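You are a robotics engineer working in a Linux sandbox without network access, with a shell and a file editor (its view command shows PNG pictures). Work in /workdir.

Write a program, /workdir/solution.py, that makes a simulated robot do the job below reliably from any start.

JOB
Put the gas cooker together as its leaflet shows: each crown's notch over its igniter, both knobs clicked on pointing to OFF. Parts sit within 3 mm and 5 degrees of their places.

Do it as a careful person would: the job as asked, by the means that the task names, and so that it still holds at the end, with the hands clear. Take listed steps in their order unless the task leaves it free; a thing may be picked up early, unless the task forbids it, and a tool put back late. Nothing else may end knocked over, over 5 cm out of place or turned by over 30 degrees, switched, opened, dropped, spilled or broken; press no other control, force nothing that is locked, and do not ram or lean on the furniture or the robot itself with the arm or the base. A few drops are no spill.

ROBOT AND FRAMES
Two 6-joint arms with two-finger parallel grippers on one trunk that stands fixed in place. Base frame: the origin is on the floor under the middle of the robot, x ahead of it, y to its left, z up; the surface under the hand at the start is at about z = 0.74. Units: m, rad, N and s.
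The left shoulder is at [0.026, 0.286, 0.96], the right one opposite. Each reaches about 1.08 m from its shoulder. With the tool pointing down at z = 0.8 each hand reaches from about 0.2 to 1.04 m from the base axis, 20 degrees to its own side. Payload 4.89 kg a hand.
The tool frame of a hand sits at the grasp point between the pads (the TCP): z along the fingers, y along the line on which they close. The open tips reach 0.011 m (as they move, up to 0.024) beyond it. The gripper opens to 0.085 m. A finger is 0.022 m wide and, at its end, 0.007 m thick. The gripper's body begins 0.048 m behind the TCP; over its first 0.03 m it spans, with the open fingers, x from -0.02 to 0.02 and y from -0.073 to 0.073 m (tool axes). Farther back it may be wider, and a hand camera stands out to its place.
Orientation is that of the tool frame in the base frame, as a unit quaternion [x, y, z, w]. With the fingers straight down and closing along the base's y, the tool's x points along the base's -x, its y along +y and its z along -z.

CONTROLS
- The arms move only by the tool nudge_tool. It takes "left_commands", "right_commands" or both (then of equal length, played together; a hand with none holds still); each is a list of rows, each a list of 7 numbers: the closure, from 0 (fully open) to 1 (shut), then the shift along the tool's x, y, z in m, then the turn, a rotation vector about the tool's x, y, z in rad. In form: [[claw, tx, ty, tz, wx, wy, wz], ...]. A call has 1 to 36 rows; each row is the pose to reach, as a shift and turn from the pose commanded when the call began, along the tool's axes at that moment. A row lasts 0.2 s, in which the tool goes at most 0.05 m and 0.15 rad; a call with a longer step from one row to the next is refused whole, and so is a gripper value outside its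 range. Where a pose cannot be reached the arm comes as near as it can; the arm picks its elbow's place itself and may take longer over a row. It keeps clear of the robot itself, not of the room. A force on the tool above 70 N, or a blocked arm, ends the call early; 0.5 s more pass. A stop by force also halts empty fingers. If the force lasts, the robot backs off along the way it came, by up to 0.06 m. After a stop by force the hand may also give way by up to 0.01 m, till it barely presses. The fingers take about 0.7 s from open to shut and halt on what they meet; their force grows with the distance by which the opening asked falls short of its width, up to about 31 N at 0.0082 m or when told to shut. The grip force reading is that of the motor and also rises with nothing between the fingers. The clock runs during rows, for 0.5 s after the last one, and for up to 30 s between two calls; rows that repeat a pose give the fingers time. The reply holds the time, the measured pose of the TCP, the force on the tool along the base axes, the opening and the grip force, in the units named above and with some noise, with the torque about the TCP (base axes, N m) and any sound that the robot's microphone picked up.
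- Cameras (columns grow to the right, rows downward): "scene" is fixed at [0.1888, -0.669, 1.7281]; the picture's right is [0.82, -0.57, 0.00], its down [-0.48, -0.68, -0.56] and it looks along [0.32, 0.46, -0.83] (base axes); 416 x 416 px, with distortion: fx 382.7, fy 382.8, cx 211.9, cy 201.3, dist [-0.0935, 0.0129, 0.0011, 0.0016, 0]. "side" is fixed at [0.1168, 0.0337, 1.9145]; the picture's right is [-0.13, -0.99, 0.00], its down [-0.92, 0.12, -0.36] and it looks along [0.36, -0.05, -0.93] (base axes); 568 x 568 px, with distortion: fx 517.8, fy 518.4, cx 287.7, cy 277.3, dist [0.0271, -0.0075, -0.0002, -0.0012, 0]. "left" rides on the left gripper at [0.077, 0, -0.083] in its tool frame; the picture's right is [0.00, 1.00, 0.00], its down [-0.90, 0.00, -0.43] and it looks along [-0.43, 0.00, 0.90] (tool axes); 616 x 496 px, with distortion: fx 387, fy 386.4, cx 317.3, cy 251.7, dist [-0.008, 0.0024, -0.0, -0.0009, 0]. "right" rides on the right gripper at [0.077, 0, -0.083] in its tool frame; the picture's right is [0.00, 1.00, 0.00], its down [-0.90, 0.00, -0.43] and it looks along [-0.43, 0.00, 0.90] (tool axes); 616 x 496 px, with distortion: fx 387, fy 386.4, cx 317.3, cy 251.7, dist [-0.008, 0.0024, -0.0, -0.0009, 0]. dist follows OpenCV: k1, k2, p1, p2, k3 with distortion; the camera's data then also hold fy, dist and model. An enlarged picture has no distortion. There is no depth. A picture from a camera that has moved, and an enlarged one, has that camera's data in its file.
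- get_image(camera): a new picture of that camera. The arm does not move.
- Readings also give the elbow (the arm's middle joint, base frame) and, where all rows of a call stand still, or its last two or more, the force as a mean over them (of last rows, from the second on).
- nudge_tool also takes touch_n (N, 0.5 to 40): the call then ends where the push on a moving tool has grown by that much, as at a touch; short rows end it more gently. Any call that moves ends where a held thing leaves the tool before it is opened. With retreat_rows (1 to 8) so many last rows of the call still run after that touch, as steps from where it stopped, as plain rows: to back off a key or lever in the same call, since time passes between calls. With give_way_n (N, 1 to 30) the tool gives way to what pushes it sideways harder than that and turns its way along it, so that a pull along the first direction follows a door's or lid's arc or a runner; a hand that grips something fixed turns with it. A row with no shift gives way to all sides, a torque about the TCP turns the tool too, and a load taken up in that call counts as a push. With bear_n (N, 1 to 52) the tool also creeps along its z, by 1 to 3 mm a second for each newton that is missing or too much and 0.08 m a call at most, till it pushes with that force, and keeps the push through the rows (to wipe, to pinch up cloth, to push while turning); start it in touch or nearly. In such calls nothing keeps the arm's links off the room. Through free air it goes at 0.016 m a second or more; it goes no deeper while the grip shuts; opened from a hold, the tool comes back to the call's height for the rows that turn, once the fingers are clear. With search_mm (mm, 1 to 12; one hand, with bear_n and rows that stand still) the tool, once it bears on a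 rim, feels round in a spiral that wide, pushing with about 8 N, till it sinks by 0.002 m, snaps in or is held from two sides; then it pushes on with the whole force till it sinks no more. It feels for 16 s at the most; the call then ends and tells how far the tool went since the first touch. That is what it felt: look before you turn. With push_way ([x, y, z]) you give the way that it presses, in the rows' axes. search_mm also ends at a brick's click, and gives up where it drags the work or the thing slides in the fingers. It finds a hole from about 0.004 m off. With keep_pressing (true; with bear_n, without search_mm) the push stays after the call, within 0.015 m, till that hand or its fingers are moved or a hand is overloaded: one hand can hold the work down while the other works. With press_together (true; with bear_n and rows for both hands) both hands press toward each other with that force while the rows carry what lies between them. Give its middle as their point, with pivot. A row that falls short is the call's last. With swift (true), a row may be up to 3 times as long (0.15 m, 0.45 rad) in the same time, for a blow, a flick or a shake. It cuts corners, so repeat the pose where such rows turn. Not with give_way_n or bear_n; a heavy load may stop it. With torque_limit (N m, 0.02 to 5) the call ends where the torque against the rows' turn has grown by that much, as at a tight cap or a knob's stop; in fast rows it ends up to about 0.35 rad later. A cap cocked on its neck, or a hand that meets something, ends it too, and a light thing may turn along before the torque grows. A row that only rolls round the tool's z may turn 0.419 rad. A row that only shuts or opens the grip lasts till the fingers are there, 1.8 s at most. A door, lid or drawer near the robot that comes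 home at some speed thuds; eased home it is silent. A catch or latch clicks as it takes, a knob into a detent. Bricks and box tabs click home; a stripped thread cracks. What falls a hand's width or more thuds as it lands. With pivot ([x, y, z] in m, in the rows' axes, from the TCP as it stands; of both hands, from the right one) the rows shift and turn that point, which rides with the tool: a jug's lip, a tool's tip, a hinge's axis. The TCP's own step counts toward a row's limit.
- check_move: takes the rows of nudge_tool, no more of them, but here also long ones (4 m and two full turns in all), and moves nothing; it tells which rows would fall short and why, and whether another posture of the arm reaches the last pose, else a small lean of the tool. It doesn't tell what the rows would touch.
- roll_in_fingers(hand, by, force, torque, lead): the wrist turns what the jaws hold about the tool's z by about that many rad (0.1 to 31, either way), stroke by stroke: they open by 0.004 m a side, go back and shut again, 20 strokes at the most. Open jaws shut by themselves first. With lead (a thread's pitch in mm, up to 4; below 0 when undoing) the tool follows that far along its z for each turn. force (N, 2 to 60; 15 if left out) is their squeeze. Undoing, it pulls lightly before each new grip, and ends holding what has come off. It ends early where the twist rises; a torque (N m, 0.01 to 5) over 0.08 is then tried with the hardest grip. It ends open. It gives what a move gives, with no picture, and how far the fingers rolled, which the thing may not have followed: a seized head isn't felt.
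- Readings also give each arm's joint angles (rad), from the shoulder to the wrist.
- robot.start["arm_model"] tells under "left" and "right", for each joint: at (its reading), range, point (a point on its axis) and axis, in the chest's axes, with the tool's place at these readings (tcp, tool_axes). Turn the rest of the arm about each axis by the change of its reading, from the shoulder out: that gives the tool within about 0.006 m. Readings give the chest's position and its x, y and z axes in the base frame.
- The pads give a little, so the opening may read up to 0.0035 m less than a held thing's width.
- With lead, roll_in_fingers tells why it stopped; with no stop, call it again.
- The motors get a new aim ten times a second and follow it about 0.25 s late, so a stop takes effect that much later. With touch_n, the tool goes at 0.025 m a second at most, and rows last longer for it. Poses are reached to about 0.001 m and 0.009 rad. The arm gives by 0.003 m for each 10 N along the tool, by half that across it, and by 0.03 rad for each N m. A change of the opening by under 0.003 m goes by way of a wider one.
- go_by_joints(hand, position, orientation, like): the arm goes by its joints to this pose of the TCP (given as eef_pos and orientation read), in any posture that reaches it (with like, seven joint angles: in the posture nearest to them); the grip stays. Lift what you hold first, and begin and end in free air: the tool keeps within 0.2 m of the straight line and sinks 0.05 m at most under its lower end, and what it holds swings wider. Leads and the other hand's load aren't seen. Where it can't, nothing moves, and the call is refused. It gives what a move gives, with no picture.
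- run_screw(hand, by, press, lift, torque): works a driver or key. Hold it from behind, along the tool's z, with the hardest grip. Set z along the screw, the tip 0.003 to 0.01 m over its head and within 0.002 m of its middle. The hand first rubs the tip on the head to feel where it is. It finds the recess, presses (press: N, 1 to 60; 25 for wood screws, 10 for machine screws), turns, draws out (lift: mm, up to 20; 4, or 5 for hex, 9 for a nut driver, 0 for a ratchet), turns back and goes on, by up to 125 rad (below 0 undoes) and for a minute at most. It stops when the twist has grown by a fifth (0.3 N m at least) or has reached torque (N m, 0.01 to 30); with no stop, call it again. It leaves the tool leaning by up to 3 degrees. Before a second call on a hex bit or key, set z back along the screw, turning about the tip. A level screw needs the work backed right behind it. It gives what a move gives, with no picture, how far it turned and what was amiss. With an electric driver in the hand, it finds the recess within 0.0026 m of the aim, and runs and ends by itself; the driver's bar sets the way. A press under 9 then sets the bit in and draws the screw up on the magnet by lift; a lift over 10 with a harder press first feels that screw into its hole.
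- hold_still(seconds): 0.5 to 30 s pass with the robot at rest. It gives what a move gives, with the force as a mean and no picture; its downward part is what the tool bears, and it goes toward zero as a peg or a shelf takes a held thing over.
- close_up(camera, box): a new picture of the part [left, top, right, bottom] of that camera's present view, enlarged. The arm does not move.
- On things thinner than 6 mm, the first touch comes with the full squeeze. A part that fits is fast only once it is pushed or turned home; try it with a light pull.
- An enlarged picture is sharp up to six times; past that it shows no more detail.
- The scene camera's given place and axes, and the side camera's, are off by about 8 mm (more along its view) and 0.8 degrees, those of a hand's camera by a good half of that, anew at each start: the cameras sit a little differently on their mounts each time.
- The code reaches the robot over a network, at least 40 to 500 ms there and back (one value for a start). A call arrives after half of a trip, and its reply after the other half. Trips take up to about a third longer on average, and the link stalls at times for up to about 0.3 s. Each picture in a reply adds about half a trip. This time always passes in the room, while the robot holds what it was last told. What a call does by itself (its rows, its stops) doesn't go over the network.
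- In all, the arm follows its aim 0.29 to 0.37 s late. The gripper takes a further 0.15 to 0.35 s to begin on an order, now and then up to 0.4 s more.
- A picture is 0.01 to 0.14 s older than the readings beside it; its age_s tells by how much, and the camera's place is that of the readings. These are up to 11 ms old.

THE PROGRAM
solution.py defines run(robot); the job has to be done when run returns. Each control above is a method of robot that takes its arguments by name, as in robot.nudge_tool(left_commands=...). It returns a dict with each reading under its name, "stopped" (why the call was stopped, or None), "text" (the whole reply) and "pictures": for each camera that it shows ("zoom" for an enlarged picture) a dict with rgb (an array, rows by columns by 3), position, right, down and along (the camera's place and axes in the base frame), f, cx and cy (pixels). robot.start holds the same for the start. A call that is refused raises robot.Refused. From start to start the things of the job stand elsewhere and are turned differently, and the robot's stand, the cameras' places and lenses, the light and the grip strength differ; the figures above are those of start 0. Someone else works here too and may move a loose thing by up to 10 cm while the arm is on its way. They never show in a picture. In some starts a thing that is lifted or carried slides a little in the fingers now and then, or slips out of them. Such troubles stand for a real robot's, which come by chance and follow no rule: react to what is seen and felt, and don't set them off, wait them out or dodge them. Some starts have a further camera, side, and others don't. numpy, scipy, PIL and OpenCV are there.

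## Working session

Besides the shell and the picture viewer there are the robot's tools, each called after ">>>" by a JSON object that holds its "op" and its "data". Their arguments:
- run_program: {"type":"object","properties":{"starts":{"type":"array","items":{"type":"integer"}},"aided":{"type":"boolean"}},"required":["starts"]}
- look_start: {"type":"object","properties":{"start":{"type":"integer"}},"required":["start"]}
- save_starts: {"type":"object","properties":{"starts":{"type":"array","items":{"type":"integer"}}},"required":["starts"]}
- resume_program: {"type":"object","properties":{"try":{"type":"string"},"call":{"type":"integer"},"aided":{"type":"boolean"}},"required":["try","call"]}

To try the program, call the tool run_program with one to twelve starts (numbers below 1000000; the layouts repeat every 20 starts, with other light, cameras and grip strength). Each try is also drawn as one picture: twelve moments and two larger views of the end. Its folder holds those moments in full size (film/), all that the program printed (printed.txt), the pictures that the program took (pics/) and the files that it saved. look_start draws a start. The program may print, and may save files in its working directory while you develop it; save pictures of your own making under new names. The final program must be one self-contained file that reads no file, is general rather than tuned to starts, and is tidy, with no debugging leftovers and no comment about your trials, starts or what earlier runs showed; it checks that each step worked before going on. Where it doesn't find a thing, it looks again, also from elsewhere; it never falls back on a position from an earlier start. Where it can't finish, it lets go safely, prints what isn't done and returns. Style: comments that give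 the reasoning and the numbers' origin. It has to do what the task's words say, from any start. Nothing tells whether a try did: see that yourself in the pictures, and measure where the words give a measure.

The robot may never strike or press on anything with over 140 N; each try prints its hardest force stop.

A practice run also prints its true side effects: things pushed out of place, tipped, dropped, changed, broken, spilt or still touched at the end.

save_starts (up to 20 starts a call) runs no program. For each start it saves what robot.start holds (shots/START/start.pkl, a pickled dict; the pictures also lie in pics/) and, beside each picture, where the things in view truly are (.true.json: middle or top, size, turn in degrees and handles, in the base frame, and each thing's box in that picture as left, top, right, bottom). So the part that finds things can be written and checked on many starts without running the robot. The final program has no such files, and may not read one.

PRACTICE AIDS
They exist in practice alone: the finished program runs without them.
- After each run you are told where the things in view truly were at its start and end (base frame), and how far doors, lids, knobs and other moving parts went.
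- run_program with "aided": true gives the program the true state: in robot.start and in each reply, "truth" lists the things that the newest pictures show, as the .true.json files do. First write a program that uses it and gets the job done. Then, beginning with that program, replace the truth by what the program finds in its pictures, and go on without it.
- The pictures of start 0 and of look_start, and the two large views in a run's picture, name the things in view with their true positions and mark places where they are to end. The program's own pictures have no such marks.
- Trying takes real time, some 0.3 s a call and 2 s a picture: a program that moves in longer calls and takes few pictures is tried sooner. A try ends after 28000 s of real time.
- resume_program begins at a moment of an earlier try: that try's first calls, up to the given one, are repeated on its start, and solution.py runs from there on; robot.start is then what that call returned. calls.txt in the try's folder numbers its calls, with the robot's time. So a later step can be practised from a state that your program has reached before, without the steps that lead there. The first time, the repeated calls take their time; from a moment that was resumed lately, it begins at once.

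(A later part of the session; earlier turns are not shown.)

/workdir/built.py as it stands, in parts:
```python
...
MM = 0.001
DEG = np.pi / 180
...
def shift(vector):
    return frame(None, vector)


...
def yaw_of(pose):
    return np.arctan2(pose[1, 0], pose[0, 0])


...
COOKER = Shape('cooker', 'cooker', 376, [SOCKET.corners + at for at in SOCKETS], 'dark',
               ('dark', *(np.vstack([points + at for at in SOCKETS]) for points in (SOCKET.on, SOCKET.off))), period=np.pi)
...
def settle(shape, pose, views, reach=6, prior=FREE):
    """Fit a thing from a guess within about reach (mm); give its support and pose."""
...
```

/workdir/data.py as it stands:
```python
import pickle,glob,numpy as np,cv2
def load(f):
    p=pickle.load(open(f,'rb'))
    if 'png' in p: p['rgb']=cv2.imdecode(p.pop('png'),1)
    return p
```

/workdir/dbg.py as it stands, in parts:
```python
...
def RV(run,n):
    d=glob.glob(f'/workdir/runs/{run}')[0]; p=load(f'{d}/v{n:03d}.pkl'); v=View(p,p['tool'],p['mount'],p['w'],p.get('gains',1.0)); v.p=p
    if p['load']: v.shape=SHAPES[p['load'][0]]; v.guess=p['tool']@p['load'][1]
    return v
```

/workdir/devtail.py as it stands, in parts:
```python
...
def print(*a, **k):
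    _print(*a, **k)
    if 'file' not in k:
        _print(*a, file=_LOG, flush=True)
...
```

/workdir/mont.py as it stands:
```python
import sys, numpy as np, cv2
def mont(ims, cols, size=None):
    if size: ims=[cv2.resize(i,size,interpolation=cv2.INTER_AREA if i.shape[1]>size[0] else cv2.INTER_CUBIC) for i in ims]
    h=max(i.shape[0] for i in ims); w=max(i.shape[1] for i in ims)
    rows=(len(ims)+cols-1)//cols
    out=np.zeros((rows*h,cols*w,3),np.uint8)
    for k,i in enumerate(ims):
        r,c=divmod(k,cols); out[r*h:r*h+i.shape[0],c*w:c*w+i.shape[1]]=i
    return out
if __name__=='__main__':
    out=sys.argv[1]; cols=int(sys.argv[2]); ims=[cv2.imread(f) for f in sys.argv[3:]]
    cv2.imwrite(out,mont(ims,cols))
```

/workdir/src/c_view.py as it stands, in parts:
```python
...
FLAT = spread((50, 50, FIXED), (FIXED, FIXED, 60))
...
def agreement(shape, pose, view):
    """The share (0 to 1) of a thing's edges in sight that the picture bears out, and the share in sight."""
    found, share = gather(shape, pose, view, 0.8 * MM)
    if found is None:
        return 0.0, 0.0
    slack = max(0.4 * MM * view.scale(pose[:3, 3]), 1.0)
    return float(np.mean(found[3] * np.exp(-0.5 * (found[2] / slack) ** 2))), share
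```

View /workdir/v/p1.png

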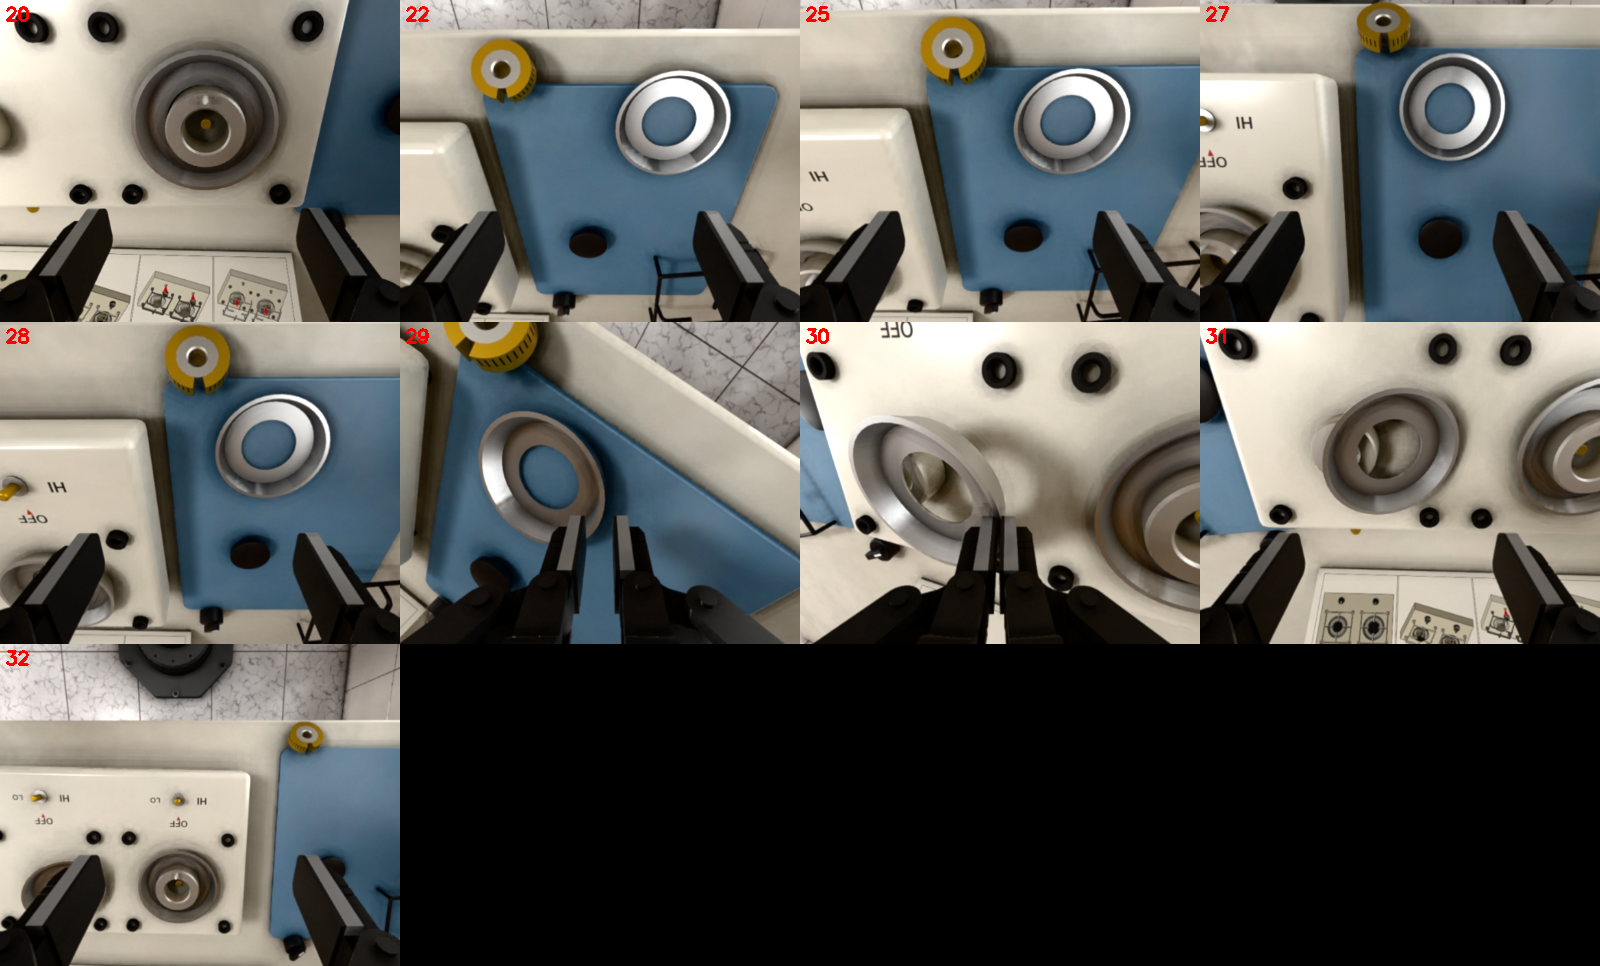

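```bash
cd /workdir && cat dbg.py; cat src/c_view.py
```

```text
import glob,pickle,numpy as np,cv2,time,sys
from mont import mont
from data import load
import os
_src=''.join(open(f).read() for f in sorted(glob.glob('/workdir/src/*.py')))
_src+='\ndef note(*a,**k): pass\n'
if open('/workdir/built.py').read()!=_src: open('/workdir/built.py','w').write(_src)
from built import *
np.set_printoptions(precision=4,suppress=True,linewidth=170)
CAMT=frame(np.array([[0,1,0],[-.9026,0,-.4305],[-.4305,0,.9026]]).T,[0.077,0,-0.083]); CAMT[:3,:3]=Rotation.from_matrix(CAMT[:3,:3]).as_matrix()
def old_view(p,mount,w):
    ax=np.column_stack([p[k] for k in('right','down','along')])
    return View(p,frame(Rotation.from_matrix(ax).as_matrix(),p['position'])@inverse(CAMERA_ON_TOOL),mount,w)
def mnt(he): return shift(he[:3])@turn(he[3:])
def draw(view,items,zoom=1,crop=None,gain=1.0,mask=False):
    im=np.clip(255*(view.rgb/255)**(1/gain),0,255).astype(np.uint8)[:,:,::-1].copy()
    if mask: im[view.hidden>0]=im[view.hidden>0]//2+np.uint8([60,0,60])
    o=np.zeros(2)
    if crop is not None:
        c=view.project(crop[0]); h=int(crop[1]*view.scale(crop[0])); o=np.round(c-h).astype(int)
        im=cv2.warpAffine(im,np.float32([[1,0,-o[0]],[0,1,-o[1]]]),(2*h,2*h)); zoom=crop[2]/(2*h)
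    im=cv2.resize(im,None,fx=zoom,fy=zoom,interpolation=cv2.INTER_CUBIC)
    for shape,pose in items:
        for cue,P,n in contours(shape,pose,view)[0]:
            for q in (view.project(P)-o+.5)*zoom-.5: cv2.circle(im,tuple(np.round(q*4).astype(int)),3,(0,0,255),-1,cv2.LINE_AA,2)
        if shape.kind in('crown','knob'):
            a=(view.project(apply(pose,[[0,0,shape.height],[shape.width/2,0,shape.height]]))-o+.5)*zoom-.5
            cv2.line(im,tuple(a[0].astype(int)),tuple(a[1].astype(int)),(0,255,0),1)
    return im
SHAPES={s.name:s for s in [*PANS.values(),*CROWNS.values(),*CAPS.values(),GRID,KNOB]}
def RV(run,n):
    d=glob.glob(f'/workdir/runs/{run}')[0]; p=load(f'{d}/v{n:03d}.pkl'); v=View(p,p['tool'],p['mount'],p['w'],p.get('gains',1.0)); v.p=p
    if p['load']: v.shape=SHAPES[p['load'][0]]; v.guess=p['tool']@p['load'][1]
    return v


# ---------------------------------------------------------------------------
# Pictures, and fitting shapes to their edges
# ---------------------------------------------------------------------------

def lightness(rgb):
    """Low only on black things: the blue boards count as light even in shadow."""
    return rgb.max(axis=-1) + 1.5 * np.maximum(rgb[..., 2] - rgb[..., 0], 0)


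def brassiness(rgb):
    """About 0.5 on brass, under 0.25 on the cream plate and the table."""
    return np.maximum(np.minimum(rgb[..., 0], rgb[..., 1]) - rgb[..., 2], 0) / (rgb.max(axis=-1) + 12)


# How well the colours just inside and outside an edge suit each type of edge; 1 is certain.
CUES = {'dark': lambda inner, outer: np.log((lightness(outer) + 8) / (lightness(inner) + 8)) / 0.6,
        'brass': lambda inner, outer: (brassiness(inner) - np.maximum(brassiness(outer), 0.1)) / 0.2,
        'hub': lambda inner, outer: (brassiness(outer) - np.maximum(brassiness(inner), 0.1)) / 0.2,
        'any': lambda inner, outer: norm(outer - inner) / (norm(outer + inner) / 2 + 40) / 0.25}


class View:
    """A hand camera's picture, freed of distortion, with the place it was taken from."""

    def __init__(self, picture, tool, mount, opening, gains=1.0):
        self.tool, self.nominal = tool, tool @ CAMERA_ON_TOOL
        self.focal = np.array([picture['f'], picture.get('fy', picture['f'])])
        self.centre = np.array([picture['cx'], picture['cy']])
        self.opening = opening
        rgb = np.asarray(picture['rgb'], np.float32)
        self.size = np.array(rgb.shape[1::-1])
        if 'dist' in picture:
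            lens = np.diag([*self.focal, 1.0])
            lens[:2, 2] = self.centre
            maps = cv2.initUndistortRectifyMap(lens, np.asarray(picture['dist'], float), None, lens,
                                               rgb.shape[1::-1], cv2.CV_32FC1)
            rgb = cv2.remap(rgb, *maps, cv2.INTER_LINEAR, borderMode=cv2.BORDER_REPLICATE)
        self.rgb = cv2.GaussianBlur(rgb, (0, 0), 0.6)
        self.tint(gains)
        self.set_mount(mount)

    def tint(self, gains):
        self.rgb, self.features = self.rgb * np.float32(gains), {}

    def set_mount(self, mount):
        """Take in how the camera truly sits (a pose in its stated frame), and mask the fingers."""
        self.pose = self.nominal @ mount
        self.eye = self.pose[:3, 3]
        self.hidden = np.zeros(self.size[::-1], np.uint8)
        self.cover(self.hidden, [apply(self.tool, piece) for piece in gripper_hulls(self.opening)])
        self.hidden = cv2.dilate(self.hidden, np.ones((7, 7), np.uint8))
        self.hidden[:3] = self.hidden[-3:] = self.hidden[:, :3] = self.hidden[:, -3:] = 1
        self.blocked = self.hidden

    def without(self, hulls):
        """The same picture, in which no edge or feature counts where these things show."""
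        mask = np.zeros_like(self.hidden)
        self.cover(mask, hulls)
        view = copy.copy(self)
        view.blocked = self.hidden | cv2.dilate(mask, np.ones((5, 5), np.uint8))
        return view

    def cover(self, mask, hulls):
        for hull in hulls:
            outline = cv2.convexHull(np.clip(self.project(hull), -2000, 2000).astype(np.float32))
            cv2.fillConvexPoly(mask, np.round(outline * 16).astype(np.int32), 1, shift=4)

    def local(self, points, pose=None):
        pose = self.pose if pose is None else pose
        return (np.asarray(points) - pose[:3, 3]) @ pose[:3, :3]

    def project(self, points, pose=None):
        local = self.local(points, pose)
        return local[..., :2] / np.maximum(local[..., 2:], 0.01) * self.focal + self.centre

    def scale(self, point):
        """Pixels to the metre at a point."""
        return self.focal[0] / max(self.local(point)[2], 0.01)

    def ray(self, pixels):
        flat = (np.asarray(pixels) - self.centre) / self.focal
        return np.concatenate([flat, np.ones_like(flat[..., :1])], axis=-1) @ self.pose[:3, :3].T

    def on_level(self, pixels, z):
        ray = self.ray(pixels)
        return self.eye + ray * (z - self.eye[2]) / np.minimum(ray[..., 2:], -0.05)

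    def lookup(self, mask, pixels):
        at = np.clip(np.round(pixels).astype(int), 0, self.size - 1)
        return mask[at[..., 1], at[..., 0]]

    def sees(self, points):
        return self.lookup(self.hidden, self.project(points)) == 0

    def sample(self, pixels):
        pixels = np.asarray(pixels, np.float32)
        grid = pixels.reshape(-1, pixels.shape[-2], 2)
        colours = cv2.remap(self.rgb, grid, None, cv2.INTER_LINEAR, borderMode=cv2.BORDER_REPLICATE)
        return colours.reshape(*pixels.shape[:-1], 3)

    def colours(self, points):
        return self.sample(self.project(points))

    def feature(self, name):
        """A map, from 0 to 1, of what is dark, of dark patches, dark wires, brass or edges."""
        if name not in self.features:
            if name == 'brass':
                level = (brassiness(self.rgb) - 0.25) / 0.15
            elif name == 'edge':
                soft = np.log(cv2.GaussianBlur(self.rgb, (0, 0), 0.8) + 30)
                level = norm(np.hypot(*np.gradient(soft, axis=(0, 1)))) / 0.06 - 0.3
            else:
                # Dark against its surroundings: closing wipes out what is narrower than a cap, or a wire.
                # A patch has to be narrow both ways, which the strip of shade along the cooker is not.
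                span = int((0.012 if name == 'wire' else 0.075) * self.focal[0] / max(self.eye[2] - TABLE - 0.05, 0.1)) | 1
                windows = [(span, 1), (1, span)] if name == 'patch' else [(span, span)]
                light = lightness(self.rgb) + 8
                around = np.min([cv2.morphologyEx(light, cv2.MORPH_CLOSE, np.ones(window, np.uint8)) for window in windows], axis=0)
                level = np.log(around / light) / 0.6 - 0.3
            self.features[name] = np.clip(level, 0, 1).astype(np.float32)
        return self.features[name]

    def edge_field(self, name, blur):
        """The edges round a feature, smeared by blur (pixels). Two layers hold the cosine and sine of
        twice their normal's angle; two more, for dark things, the normal toward the lighter side."""
        soft = cv2.GaussianBlur(self.rgb, (0, 0), 1.0)
        down, right = np.gradient(np.log(soft + 30), axis=(0, 1))
        doubled = np.dstack([(right ** 2 - down ** 2).sum(axis=2), (2 * right * down).sum(axis=2)])
        doubled *= (self.feature('edge') * cv2.dilate(self.feature(name), np.ones((5, 5), np.uint8)) / (norm(doubled) + 1e-9))[..., None]
        # A shadow's edge is much less steep than 0.15 a pixel, an outline about that or steeper.
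        rise = np.dstack(np.gradient(np.log(lightness(soft) + 8))[::-1])
        rise *= (np.clip(norm(rise) / 0.15 - 0.3, 0, 1) * (name == 'dark') / (norm(rise) + 1e-9))[..., None]
        # An edge is about 3 px wide, so this leaves a lone one at about 1 whatever the blur.
        return cv2.GaussianBlur(np.dstack([doubled, rise]) * (self.blocked == 0)[..., None], (0, 0), blur) * max(blur * 2.5 / 3, 1)


def outline_of(points, pixels, spacing):
    """Evenly spaced points on the outline of a convex piece, and the outward normals in the picture."""
    order = cv2.convexHull(pixels.astype(np.float32), returnPoints=False).ravel()
    order = np.append(order, order[0])
    steps = np.diff(pixels[order], axis=0)
    lengths = norm(steps) + 1e-9
    ends = np.cumsum(lengths)
    along = np.linspace(0, ends[-1], int(np.clip(ends[-1] / spacing, 12, 200)), endpoint=False)
    edge = np.searchsorted(ends, along, side='right')
    left = ((ends[edge] - along) / lengths[edge])[:, None]
    normals = steps[edge, ::-1] * [1, -1] / lengths[edge, None]
    return left * points[order[edge]] + (1 - left) * points[order[edge + 1]], normals


def contours(shape, pose, view):
    """The edges a thing would show: a list of (cue, points, normals), and the share of them in sight."""
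    hulls = [apply(pose, hull) for hull in shape.hulls]
    covered = np.zeros_like(view.hidden)
    if len(hulls) > 1:
        view.cover(covered, hulls)
    points, normals = map(np.vstack, zip(*(outline_of(hull, view.project(hull), 4.0) for hull in hulls)))
    free = view.lookup(covered, view.project(points) + 2.5 * normals) == 0
    edges = [(shape.cue, points[free], normals[free])]
    eye = apply(inverse(pose), view.eye)
    for points, tangents, side, cue in shape.marks:
        z = points[0, 2]
        if side * (eye[2] - z) < 0.2 * norm(eye):
            continue
        if cue == 'brass':
            # Where a wall of the notch shows 3 px wide or more, the brass ends at its foot, till the other wall hides that.
            facing = np.cross(tangents[0], Z) @ eye / (norm(tangents[0]) * norm(eye))
            if facing > 0.2:
                continue
            points = points - np.clip(facing * CROWN_RING * view.scale(pose[:3, 3]) - 2.5, 0, 1) * side * CROWN_RING * Z
        if shape.kind == 'pan' and 0 < z < shape.height:
            # The floor shows only where the line of sight passes inside the rim.
            at_rim = points + (eye - points) * (shape.height - z) / (eye[2] - z)
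            inside = norm(at_rim[:, :2]) < shape.width / 2 - 4 * MM
            points, tangents = points[inside], tangents[inside]
        along = view.project(apply(pose, points + 0.01 * tangents)) - view.project(apply(pose, points))
        edges.append((cue, apply(pose, points), -side * along[:, ::-1] * [1, -1] / (norm(along)[:, None] + 1e-12)))
    shown = []
    for cue, points, normals in edges:
        keep = view.lookup(view.blocked, view.project(points)) == 0
        if keep.any():
            shown.append((cue, points[keep], normals[keep]))
    return shown, sum(len(e[1]) for e in shown) / max(sum(len(e[1]) for e in edges), 1)


def match_edges(view, cue, points, normals, reach):
    """Look along each normal for the best edge within reach (pixels); give its offset and quality."""
    steps = np.arange(-np.ceil(reach) - 2, np.ceil(reach) + 2.1, 0.5)
    profile = view.sample(view.project(points)[:, None] + steps[None, :, None] * normals[:, None])
    # Blur mixes light, not picture values: undo the gamma, or dark things come out too small.
    light = (profile / 255) ** 2
    slope = norm(light[:, 2:] - light[:, :-2])
    before, peak, after = slope[:, 2:-4], slope[:, 3:-3], slope[:, 4:-2]
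    quality = np.clip(CUES[cue](profile[:, :-8], profile[:, 8:]), 0, None)
    # A true edge holds much of the contrast in its steepest pixel; a soft shadow or grain does not.
    quality *= (peak >= before) & (peak > after) & (peak > 0.22 * norm(light[:, 8:] - light[:, :-8]))
    steps = steps[4:-4]
    merit = np.tanh(0.7 * quality) * np.sqrt(norm(profile[:, 5:-3] - profile[:, 3:-5])) / (1 + (steps / reach) ** 2)
    best = np.arange(len(points)), merit.argmax(axis=1)
    bend = np.minimum(before[best] - 2 * peak[best] + after[best], -1e-9)
    return steps[best[1]] + 0.25 * np.clip((before[best] - after[best]) / bend, -1, 1), np.minimum(quality[best], 1)


def gather(shape, pose, view, reach):
    """All edge matches of a thing in a view: points, normals, offsets, qualities; and the share in sight."""
    edges, share = contours(shape, pose, view)
    if not edges:
        return None, 0.0
    reach = np.clip(reach * view.scale(pose[:3, 3]), 1.5, 40)
    rows = [(points, normals, *match_edges(view, cue, points, normals, reach)) for cue, points, normals in edges]
    return [np.concatenate(column) for column in zip(*rows)], share


def spread(shifts, turns, axes=np.eye(3)):
    """How far a thing may plausibly lie from a guess (mm and degrees along three axes), as a weight matrix."""
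    both = np.kron(np.eye(2), axes)
    return both @ np.diag(np.concatenate([np.multiply(shifts, MM), np.multiply(turns, DEG)]) ** -2.0) @ both.T


FIXED = 1e-3
FREE = spread((50, 50, 50), (60, 60, 60))
LEVEL = spread((50, 50, 50), (FIXED, FIXED, 60))
FLAT = spread((50, 50, FIXED), (FIXED, FIXED, 60))
NEAR = spread((4, 4, 4), (6, 6, 12))
SIDEWAYS = spread((1000, 1000, 1), (FIXED, FIXED, FIXED))


def fit(shape, pose, views, reaches, prior=FREE):
    """Move a thing till its edges lie on the pictures' edges.

    reaches: how far (mm) to look for edges in each round.
    prior: the spread of the given pose.
    """
    moved = np.zeros(6)
    for reach in reaches:
        centre = apply(pose, shape.middle)
        rows, offsets, qualities, widths = [], [], [], []
        for view in views:
            found, _ = gather(shape, pose, view, reach * MM)
            if found is None:
                continue
            points, normals, offset, quality = found
            local = view.local(points)
            across = normals * view.focal / local[:, 2:]
            pull = np.column_stack([across, -(across * local[:, :2]).sum(axis=1) / local[:, 2]]) @ view.pose[:3, :3].T
            rows.append(np.hstack([pull, np.cross(points - centre, pull)]))
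            offsets.append(offset)
            qualities.append(quality)
            widths.append(np.full(len(offset), max(0.3 * reach * MM * view.scale(centre), 0.5)))
        if not rows:
            break
        rows, offsets, qualities, widths = map(np.concatenate, (rows, offsets, qualities, widths))
        # A round thing's turn about its own axis cannot be seen, so it is held still.
        damping = np.zeros((6, 6))
        damping[3:, 3:] = np.outer(pose[:3, 2], pose[:3, 2]) * (0 if shape.period else 1e8)
        damping += np.diag([1e3] * 3 + [3.0] * 3)
        step = np.zeros(6)
        for slack in (3, 1.5, 1, 1):
            weights = qualities / (1 + ((offsets - rows @ step) / (slack * widths)) ** 2) ** 2 / (4 * widths ** 2)
            weighted = rows.T * weights
            step = np.linalg.solve(weighted @ rows + prior + damping, weighted @ offsets - prior @ moved)
        pose = shift(step[:3]) @ turned(pose, step[3:], centre)
        moved += step
    return pose


def agreement(shape, pose, view):
    """The share (0 to 1) of a thing's edges in sight that the picture bears out, and the share in sight."""
    found, share = gather(shape, pose, view, 0.8 * MM)
    if found is None:
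        return 0.0, 0.0
    slack = max(0.4 * MM * view.scale(pose[:3, 3]), 1.0)
    return float(np.mean(found[3] * np.exp(-0.5 * (found[2] / slack) ** 2))), share
```

```bash
cd /workdir && cat src/d_find.py
```

```text
# ---------------------------------------------------------------------------
# Finding things
# ---------------------------------------------------------------------------

def sweep(shape, views, level, count):
    """The likeliest places of a thing standing upright at a level: a list of (score, pose)."""
    cell = 2 * MM if shape.width < 0.2 else 4 * MM
    height = level + np.median(shape.on[:, 2])
    corners = np.vstack([view.eye + np.clip(view.on_level(view.size * [(0, 0), (0, 1), (1, 0), (1, 1)], height) - view.eye, -0.4, 0.4)
                         for view in views])
    xs, ys = (np.arange(corners[:, k].min(), corners[:, k].max(), cell) for k in (0, 1))
    ground = xs[None, :, None] * X + ys[:, None, None] * Y + height * Z
    total = sights = np.zeros(ground.shape[:2], np.float32)
    feature = 'patch' if shape.feature == 'dark' and level < TABLE + PLATE_HEIGHT / 2 else shape.feature
    for view in views:
        pixels = view.project(ground).astype(np.float32)
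        soft = cv2.GaussianBlur(view.feature(feature), (0, 0), 0.7 * cell * view.focal[0] / max(view.eye[2] - height, 0.1))
        seen = view.lookup(view.blocked, pixels) == 0
        total, sights = total + cv2.remap(soft, pixels, None, cv2.INTER_LINEAR) * seen, sights + seen
    plan = total / np.maximum(sights, 1)
    # Turning steps that move the outermost point by about 6 mm.
    turns = [0.0] if shape.period in (0, 2 * np.pi) else np.arange(0, shape.period, 12 * MM / shape.width)
    half = int(norm(shape.off[:, :2]).max() / cell) + 2
    scores = []
    for angle in turns:
        kernel = np.zeros((2 * half + 1,) * 2, np.float32)
        for points, sign in ((shape.on, 1), (shape.off, -1)):
            at = np.round(apply(turn(Z * angle), points) / cell).astype(int) + half
            np.add.at(kernel, (at[:, 1], at[:, 0]), sign / len(points))
        scores.append(cv2.filter2D(plan, -1, kernel, borderType=cv2.BORDER_CONSTANT))
    best, which = np.max(scores, axis=0), np.argmax(scores, axis=0)
    found = []
    for _ in range(count):
        row, column = np.unravel_index(best.argmax(), best.shape)
        found.append((best[row, column], shift([*ground[row, column, :2], level]) @ turn(Z * turns[which[row, column]])))
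        cv2.circle(best, (int(column), int(row)), int(0.3 * shape.width / cell), -1, -1)
    return found


def point_the_way(shape, pose, views):
    """Turn a crown or knob so that x runs along its notch or stripe; also give how clearly that shows."""
    points, aside = shape.pointer
    if pose[2, 2] < 0 and shape.kind == 'crown':
        points = points - CROWN_RING * Z
    angles = np.arange(0, 2 * np.pi, 3 * DEG)
    turns = Rotation.from_rotvec(angles[:, None] * Z).as_matrix()
    total, count = np.zeros(len(angles)), np.zeros(len(angles))
    for view in views:
        values, seen = [], True
        for offset in (0, -1, 1):
            places = apply(pose, np.einsum('aij,pj->api', turns, points + offset * aside))
            colours = view.colours(places)
            # The stripe is lighter than the ridge beside it; the notch is less yellow than the ring.
            signal = lightness(colours) if shape.kind == 'knob' else 1 / (4 + brassiness(colours) * lightness(colours))
            values.append(np.log(signal + 8 * (shape.kind == 'knob')))
            seen = seen & view.sees(places)
        contrast = np.clip(values[0] - np.maximum(values[1], values[2]), -1, 1.5)
        total += (contrast * seen).mean(axis=1)
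        count += seen.mean(axis=1)
    clarity = ndimage.gaussian_filter1d(total / np.maximum(count, 0.7), 1.5, mode='wrap')
    return pose @ turn(Z * angles[clarity.argmax()]), clarity.max()


def support(shape, pose, views):
    """How well the views together bear a pose out (0 to 1), and how many whole sights of it that rests on."""
    found = np.array([agreement(shape, pose, view) for view in views])
    return (found[:, 0] @ found[:, 1]) / max(found[:, 1].sum(), 0.3), found[:, 1].sum()


def settle(shape, pose, views, reach=6, prior=FREE):
    """Fit a thing from a guess within about reach (mm); give its support and pose."""
    reaches = [r for r in (9, 6, 4, 3, 2) if r <= reach]
    pose = fit(shape, pose, views, reaches, prior)
    if shape.pointer:
        pointed, clarity = point_the_way(shape, pose, views)
        if clarity > 0.25 and (reach > 3 or pointed[:3, 0] @ pose[:3, 0] < np.cos(10 * DEG)):
            pose = pointed
    pose = fit(shape, pose, views, (2, 1.5, 1, 0.7, 0.7), prior)
    return support(shape, pose, views)[0], pose


def examine(shape, guess, views):
    """Fit a thing found by the rough search, both level and tipped; give its support and pose."""
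    level = settle(shape, guess, views, 6, LEVEL)
    trials = [settle(shape, level[1], views, 4, FREE)]
    if 0.25 < max(level[0], trials[0][0]) < 0.6 and shape.width < 0.07:
        centre = apply(level[1], shape.middle)
        trials += [settle(shape, turned(level[1], axis * 28 * DEG, centre), views, 4, FREE)
                   for axis in heading(np.arange(5) * 72 * DEG)]
    tipped = max(trials, key=lambda trial: trial[0])
    # A shadow's edge can pass for a small tilt, so a tilt has to be clearly the better account.
    return tipped if tipped[0] > level[0] + (0.1 if shape.kind == 'cap' else 0.03) else level


def sight_sockets(cooker, view, reach):
    """The sockets that show clearly: their middles on the cooker, and in the picture."""
    points, pixels = [], []
    for at in SOCKETS:
        pose = cooker @ shift(at)
        if not view.sees(apply(pose, SOCKET.middle)):
            continue
        pose = fit(SOCKET, pose, [view], [r for r in (9, 6, 4, 2, 1, 1) if r <= reach], SIDEWAYS)
        match, share = agreement(SOCKET, pose, view)
        if match > 0.55 and share > 0.75:
            points.append(at + SOCKET.middle)
            pixels.append(view.project(apply(pose, SOCKET.middle)))
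    return np.reshape(points, (-1, 3)), np.reshape(pixels, (-1, 2))


def calibrate(cooker, views):
    """Find a hand camera's true mount together with the cooker's pose, from the sockets seen in several views.

    Gives the mount, the cooker's pose and the mean miss in pixels (None if too few sockets show).
    """
    def unpack(values):
        return shift(values[:3]) @ turn(values[3:6]), shift(values[6:9]) @ turned(cooker, Z * values[9])

    def misses(values):
        mount, pose = unpack(values)
        rows = [view.project(apply(pose, points), view.nominal @ mount) - pixels
                for view, (points, pixels) in zip(views, sights)]
        # The mount is stated to be off by about 5 mm and half a degree; a miss is about 0.3 px.
        return np.concatenate([np.concatenate(rows).ravel(), 0.3 * values[:3] / 0.005, 0.3 * values[3:6] / 0.01])

    values = np.zeros(10)
    for reach in (9, 4, 2):
        sights = [sight_sockets(unpack(values)[1], view, reach) for view in views]
        if sum(len(points) >= 3 for points, _ in sights) < 3:
            return np.eye(4), cooker, None
        values = optimize.least_squares(misses, values, loss='soft_l1', f_scale=0.5, x_scale=0.01).x
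        for view in views:
            view.set_mount(unpack(values)[0])
    return *unpack(values), np.abs(misses(values)[:-6]).mean()


def colour_gains(cooker, views):
    """The gains for red, green and blue that give the cooker's plate its usual cream colour."""
    plate = apply(cooker, block(np.linspace(-150, 80, 12), np.linspace(-175, 175, 16), (0,)))
    colour = np.median(np.vstack([view.colours(plate)[view.sees(plate)] for view in views]), axis=0)
    return np.array([1.05, 1, 0.91]) * colour[1] / colour


def face_cooker(cooker, views):
    """The sockets look the same after half a turn; the brass spindles tell which side is the front."""
    def brass_on_spindles(pose):
        spindles = apply(pose, [at + SPINDLE_OFFSET + Z * z * MM for at in BURNER_AT.values() for z in (8, 11, 14)])
        return sum((view.lookup(view.feature('brass'), view.project(spindles)) * view.sees(spindles)).sum() for view in views)
    return max((cooker, cooker @ turn(Z * np.pi)), key=brass_on_spindles)


def over_cooker(cooker, points, margin=0.0):
    x, y, _ = apply(inverse(cooker), points).T
    return (x > BODY[0][0] - margin) & (x < BODY[0][1] + margin) & (np.abs(y) < BODY[1][1] + margin)


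def belief(shape, pose, views, cooker):
    """How sure it is (0 to 1) that this part lies there: by its edges, its pointer and its height."""
    match, sights = support(shape, pose, views)
    if shape.kind == 'knob' and pose[2, 2] < 0.4:
        match *= 0.9    # its stripe is turned away, and can vouch for nothing
    elif shape.pointer:
        match *= np.clip(0.5 + point_the_way(shape, pose, views)[1], 0.5, 1)
    lowest = apply(pose, shape.corners)[:, 2].min() - cooker[2, 3]
    highest_rest = 0.06 if over_cooker(cooker, pose[:3, 3], shape.width / 2) else 0.02 - PLATE_HEIGHT
    lowest_rest = 0 if over_cooker(cooker, pose[:3, 3], -shape.width / 2) else -PLATE_HEIGHT
    astray = max(lowest - highest_rest, lowest_rest - lowest, 0)
    return match * min(0.5 + 0.4 * sights, 1) * np.exp(-(astray / 0.015) ** 2)


def candidates(shape, views, cooker, near=None, within=np.inf):
    """Places where a part may lie, on the table or on the cooker: a list of (belief, pose), best first.

    A tipped part fits an upright model badly, so a clear mark in the rough search also counts for a little.
    """
    seeds = []
    for view in views:
        for level, on_top in ((5 * MM - PLATE_HEIGHT, False), (8 * MM, True)):
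            seeds += [(score, pose) for score, pose in sweep(shape, [view], cooker[2, 3] + level, 6)
                      if over_cooker(cooker, pose[:3, 3], 0.02 if on_top else 0) == on_top
                      and (near is None or norm(pose[:2, 3] - near[:2]) < within)]
    seeds.sort(key=lambda seed: -seed[0])
    tried, found = [], []
    for score, guess in seeds:
        if score < max(0.5 * seeds[0][0], 0.08) or len(tried) >= 12:
            break
        if any(norm(guess[:3, 3] - place) < 0.012 for place in tried):
            continue
        tried.append(guess[:3, 3])
        seeing = [view for view in views if view.sees(apply(guess, shape.on)).mean() > 0.5]
        seeing = sorted(seeing, key=lambda view: norm(view.eye - guess[:3, 3]))[:3]
        if seeing:
            pose = examine(shape, guess, seeing)[1]
            found.append(max((belief(shape, pose, seeing, cooker), pose), (0.2 + 0.2 * score, guess), key=lambda option: option[0]))
    found.sort(key=lambda candidate: -candidate[0])
    return [(sure, pose) for k, (sure, pose) in enumerate(found)
            if all(norm(pose[:2, 3] - better[:2, 3]) > shape.width / 3 for _, better in found[:k])]


@functools.lru_cache(None)
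def silhouettes(shape, count=500, size=36):
    """A part's outline from many directions in its own frame: the directions, and points and tangents for each."""
    if shape.skeleton:
        return Z[None], *(np.vstack([mark[k] for mark in shape.skeleton])[None] for k in (0, 1))
    # The golden angle (2.4 rad) spreads them evenly over the sphere.
    heights = np.linspace(-1, 1, count)
    directions = heading(np.arange(count) * 2.4) * np.sqrt(1 - heights ** 2)[:, None] + heights[:, None] * Z
    outlines = []
    for direction in directions:
        plane = turn(swing(Z, direction))[:3, :2]
        points, normals = map(np.vstack, zip(*(outline_of(hull, hull @ plane / MM, 1.0) for hull in shape.hulls)))
        beyond = points @ plane + 0.5 * MM * normals
        free = np.flatnonzero(np.all([spatial.Delaunay(hull @ plane).find_simplex(beyond) < 0 for hull in shape.hulls], axis=0))
        free = free[np.arange(size) * len(free) // size]
        outlines.append((points[free], np.cross(direction, normals[free] @ plane.T)))
    return directions, *map(np.array, zip(*outlines))


def outline_fit(shape, axes, middles, views, fields):
    """For many poses at once: how well (0 to 1) a part's outline runs along the edges in the views' edge fields."""
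    directions, points, tangents = (table.astype(np.float32) for table in silhouettes(shape))
    points -= shape.middle
    total = 0
    for view, field in zip(views, fields):
        local_axes = (view.pose[:3, :3].T @ axes).astype(np.float32)
        origins = view.local(middles).astype(np.float32)
        side = (np.einsum('nij,ni->nj', local_axes, -origins) @ directions.T).argmax(axis=1)
        at = local_axes @ points[side].transpose(0, 2, 1) + origins[..., None]
        along = local_axes @ tangents[side].transpose(0, 2, 1)
        flat = at[:, :2] / np.maximum(at[:, 2:], 0.02)
        along = along[:, :2] - flat * along[:, 2:]
        dx, dy = (along / (np.hypot(along[:, :1], along[:, 1:]) + 1e-9)).transpose(1, 0, 2)
        found = cv2.remap(field, *(flat[:, k] * np.float32(view.focal[k]) + np.float32(view.centre[k]) for k in (0, 1)),
                          cv2.INTER_NEAREST).transpose(2, 0, 1)
        aligned, lighter = found[0] * (dy * dy - dx * dx) - found[1] * 2 * dx * dy, found[3] * dx - found[2] * dy
        total = total + (0.3 * np.clip(aligned, 0, 1) + 0.7 * np.clip(lighter, 0, 1)).mean(axis=1)
    return total / len(views)


def strew(dice, count):
    """Random orientations; those near level, either way up, are the likelier."""
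    tilts = np.where(dice.random(count) < 0.5, dice.uniform(0, 45 * DEG, count), np.arccos(dice.uniform(-1, 1, count)))
    tilts = np.where(dice.random(count) < 0.2, np.pi - tilts, tilts)
    spins = dice.uniform(0, 2 * np.pi, (2, count))
    return Rotation.from_euler('zxz', np.column_stack([spins[0], tilts, spins[1]])).as_matrix()


def tumble(shape, point, views, terrain, count=20000, keep=120, brood=24):
    """The likeliest poses of a part that lies anyhow near a point.

    Many poses are strewn there, resting about on the terrain; the best are then
    jiggled, less and less, while the edges they are matched with get sharper.
    """
    def rate(axes, middles):
        return outline_fit(shape, axes, middles, views, fields) * np.exp(-(norm((middles - point)[:, :2]) / shape.width) ** 2 / 4)

    dice = np.random.default_rng(0)
    axes, middles = strew(dice, count), point + dice.normal(0, max(0.015, shape.width / 4.5), (count, 3))
    feet = np.einsum('nij,pj->npi', axes, shape.corners[::len(shape.corners) // 40] - shape.middle) + middles[:, None]
    middles[:, 2] += terrain.depth(feet, terrain.tight) + dice.uniform(-10 * MM, 20 * MM, count)
    for share in (1, 0.7, 0.5, 0.35):
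        blur = share * np.clip(shape.width / 20, 4 * MM, 7 * MM)
        fields = [view.edge_field(shape.feature, blur * view.scale(point)) for view in views]
        if share == 0.7:
            # By now the place is known far better than the way up, so half of them are strewn there anew.
            old = np.argsort(-rate(axes, middles))[:keep // 2]
            fresh = strew(dice, count), middles[dice.choice(old, count)] + dice.normal(0, 2 * MM, (count, 3))
            new = np.argsort(-rate(*fresh))[:keep // 2]
            axes, middles = (np.concatenate([kept[old], added[new]]) for kept, added in zip((axes, middles), fresh))
        best = np.argsort(-rate(axes, middles))[:keep]
        axes, middles = axes[best], middles[best]
        for _ in range(5):
            sizes = np.linspace(0, blur, brood)[:, None, None]
            jolts = (sizes * dice.normal(0, 2.4 / shape.width, (brood, keep, 3))).reshape(-1, 3)
            axes = Rotation.from_rotvec(jolts).as_matrix() @ np.tile(axes, (brood, 1, 1))
            middles = (middles + sizes * dice.normal(0, (0.4, 0.4, 0.9), (brood, keep, 3))).reshape(-1, 3)
            best = rate(axes, middles).reshape(brood, keep).argmax(axis=0) * keep + np.arange(keep)
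            axes, middles = axes[best], middles[best]
    distinct = []
    for k in np.argsort(-rate(axes, middles)):
        if all(norm(middles[k] - middles[j]) > 0.01 or axes[k, :, 2] @ axes[j, :, 2] < np.cos(15 * DEG) for j in distinct):
            distinct.append(k)
    return [frame(axes[k], middles[k]) @ shift(-shape.middle) for k in distinct[:8]]


def flipped(shape, pose):
    """The pose in which a part shows nearly the same outline, but lies the other way up."""
    return pose @ turned(np.eye(4), X * np.pi, Z * np.mean(shape.drum))


def spigot_shows(shape, pose, views):
    """Whether a cap or crown that is taken to lie face down has the ring of shade at its spigot's wall."""
    radius, length = shape.spigot
    depths = []
    for view in views:
        end, face, *wall = (np.log(8 + view.colours(apply(pose, circle((radius + out) * MM, share * length * MM, 36))).mean(axis=-1))
                            for out, share in ((-2, 0), (4.5, 1), (0.3, 0.4), (0.3, 0.7), (1, 1)))
        depths.append(np.clip(np.minimum(end, face) - np.min(wall, axis=0), 0, 0.4).mean())
    # The wall is darker than the faces beside it by a tenth or more; a plain face varies by a fiftieth.
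    return np.mean(depths) > 0.06


def make_out(shape, guess, views, cooker, terrain):
    """Fit a part near a rough guess, whichever way up it lies: (belief, pose)."""
    middle = apply(guess, shape.middle)
    pose = examine(shape, shift(middle - shape.middle) @ turn(Z * yaw_of(guess)), views)[1]
    sure = belief(shape, pose, views, cooker)
    if sure < 0.65:
        # The outline hardly tells which way up a flat part is.
        poses = [settle(shape, way, views, 4)[1] for rough in tumble(shape, middle, views, terrain)
                 for way in (rough, flipped(shape, rough))]
        # Among so many, one may beat the plain account by chance, hence the handicap.
        sure, pose = max([(sure, pose)] + [(belief(shape, other, views, cooker) - 0.04, other) for other in poses],
                         key=lambda option: option[0])
    if shape.spigot and abs(pose[2, 2]) > 0.5:
        face_down = pose[2, 2] < 0
        if spigot_shows(shape, pose if face_down else flipped(shape, pose), views) != face_down:
            pose = settle(shape, flipped(shape, pose), views, 4)[1]
    return sure, pose


def clear_mark(shape, point, views, cooker):
    """How clearly (0 to 1) a patch of a part's colour and size shows on the table near a point, and its pose."""
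    marks = sweep(shape, views, cooker[2, 3] - PLATE_HEIGHT + 5 * MM, 8)
    return next(((score, pose) for score, pose in marks
                 if norm(pose[:2, 3] - point[:2]) < shape.width / 2 and not over_cooker(cooker, pose[:3, 3])), (0.0, None))


def find_boards(views, middle):
    """The corners of the blue boards that lie on the table round the cooker's middle."""
    cell, corner = 3 * MM, middle - [0.3, 0.7, PLATE_HEIGHT - BOARD]
    ground = corner + cell * (np.arange(200)[None, :, None] * X + np.arange(467)[:, None, None] * Y)
    votes = 0
    for view in views:
        colours = view.colours(ground)
        # This is 0.25 or more on a board and under 0.1 on the table.
        blue = (colours[..., 2] - colours[..., 0]) / (colours.max(axis=-1) + 12) > 0.17
        # From some places the cooker or a part hides a spot, so a vote for counts double.
        votes = votes + view.sees(ground) * np.where(blue, 2, -1)
    patches = cv2.morphologyEx((votes > 0).astype(np.uint8), cv2.MORPH_OPEN, np.ones((5, 5), np.uint8))
    outlines = cv2.findContours(patches, cv2.RETR_EXTERNAL, cv2.CHAIN_APPROX_SIMPLE)[0]
    return [corner + cell * np.column_stack([cv2.boxPoints(cv2.minAreaRect(outline)), np.zeros(4)])
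            for outline in outlines if cv2.contourArea(outline) * cell ** 2 > 0.02]
```

```bash
cd /workdir && cat > t33.py <<'E'
from dbg import *
run='024_start209'
ims=[]
for n in (20,27,28,29,30,31,32):
    v=RV(run,n); c=v.p['cooker']
    best=[]
    for dy in np.arange(-50,11,5):
        m,p=settle(COOKER,shift([0,dy*MM,0])@c,[v],3,FLAT); best.append((m,(p[:3,3]-c[:3,3])*1000,yaw_of(p)/DEG,agreement(COOKER,p,v)[1]))
    print(n,v.p['hand'],v.tool[:3,3],max(best,key=lambda b:b[0]))
E
python3 t33.py
```

```text
20 right [0.6381 0.1218 0.9202] (np.float64(0.8901717145490728), array([-0.053 , -0.4844,  0.    ]), np.float64(0.03251570756771588), 0.7169811320754716)
27 left [0.5469 0.2792 0.9127] (np.float64(0.5244493226221736), array([0.0676, 0.1154, 0.    ]), np.float64(-0.050230961322279166), 0.1702127659574468)
28 left [0.4823 0.2652 0.8959] (np.float64(0.677451420000114), array([0.0351, 0.2529, 0.    ]), np.float64(0.035475242117884324), 0.22167487684729065)
29 left [0.4628 0.3829 0.8184] (np.float64(0.0), array([  0., -50.,   0.]), np.float64(0.02570413247600217), 0.0)
30 left [ 0.6314 -0.0049  0.8742] (np.float64(0.908200125981812), array([  1.4942, -36.9821,   0.    ]), np.float64(-0.9718342868306423), 0.3893129770992366)
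31 left [ 0.6379 -0.0612  0.9208] (np.float64(0.8953184409668358), array([  1.0755, -42.0474,   0.    ]), np.float64(-1.1987709603616632), 0.7196969696969697)
32 left [0.5001 0.1168 1.0413] (np.float64(0.9407182339988198), array([  1.8231, -42.1902,   0.    ]), np.float64(-1.0963368228353156), 0.7769230769230769)
```

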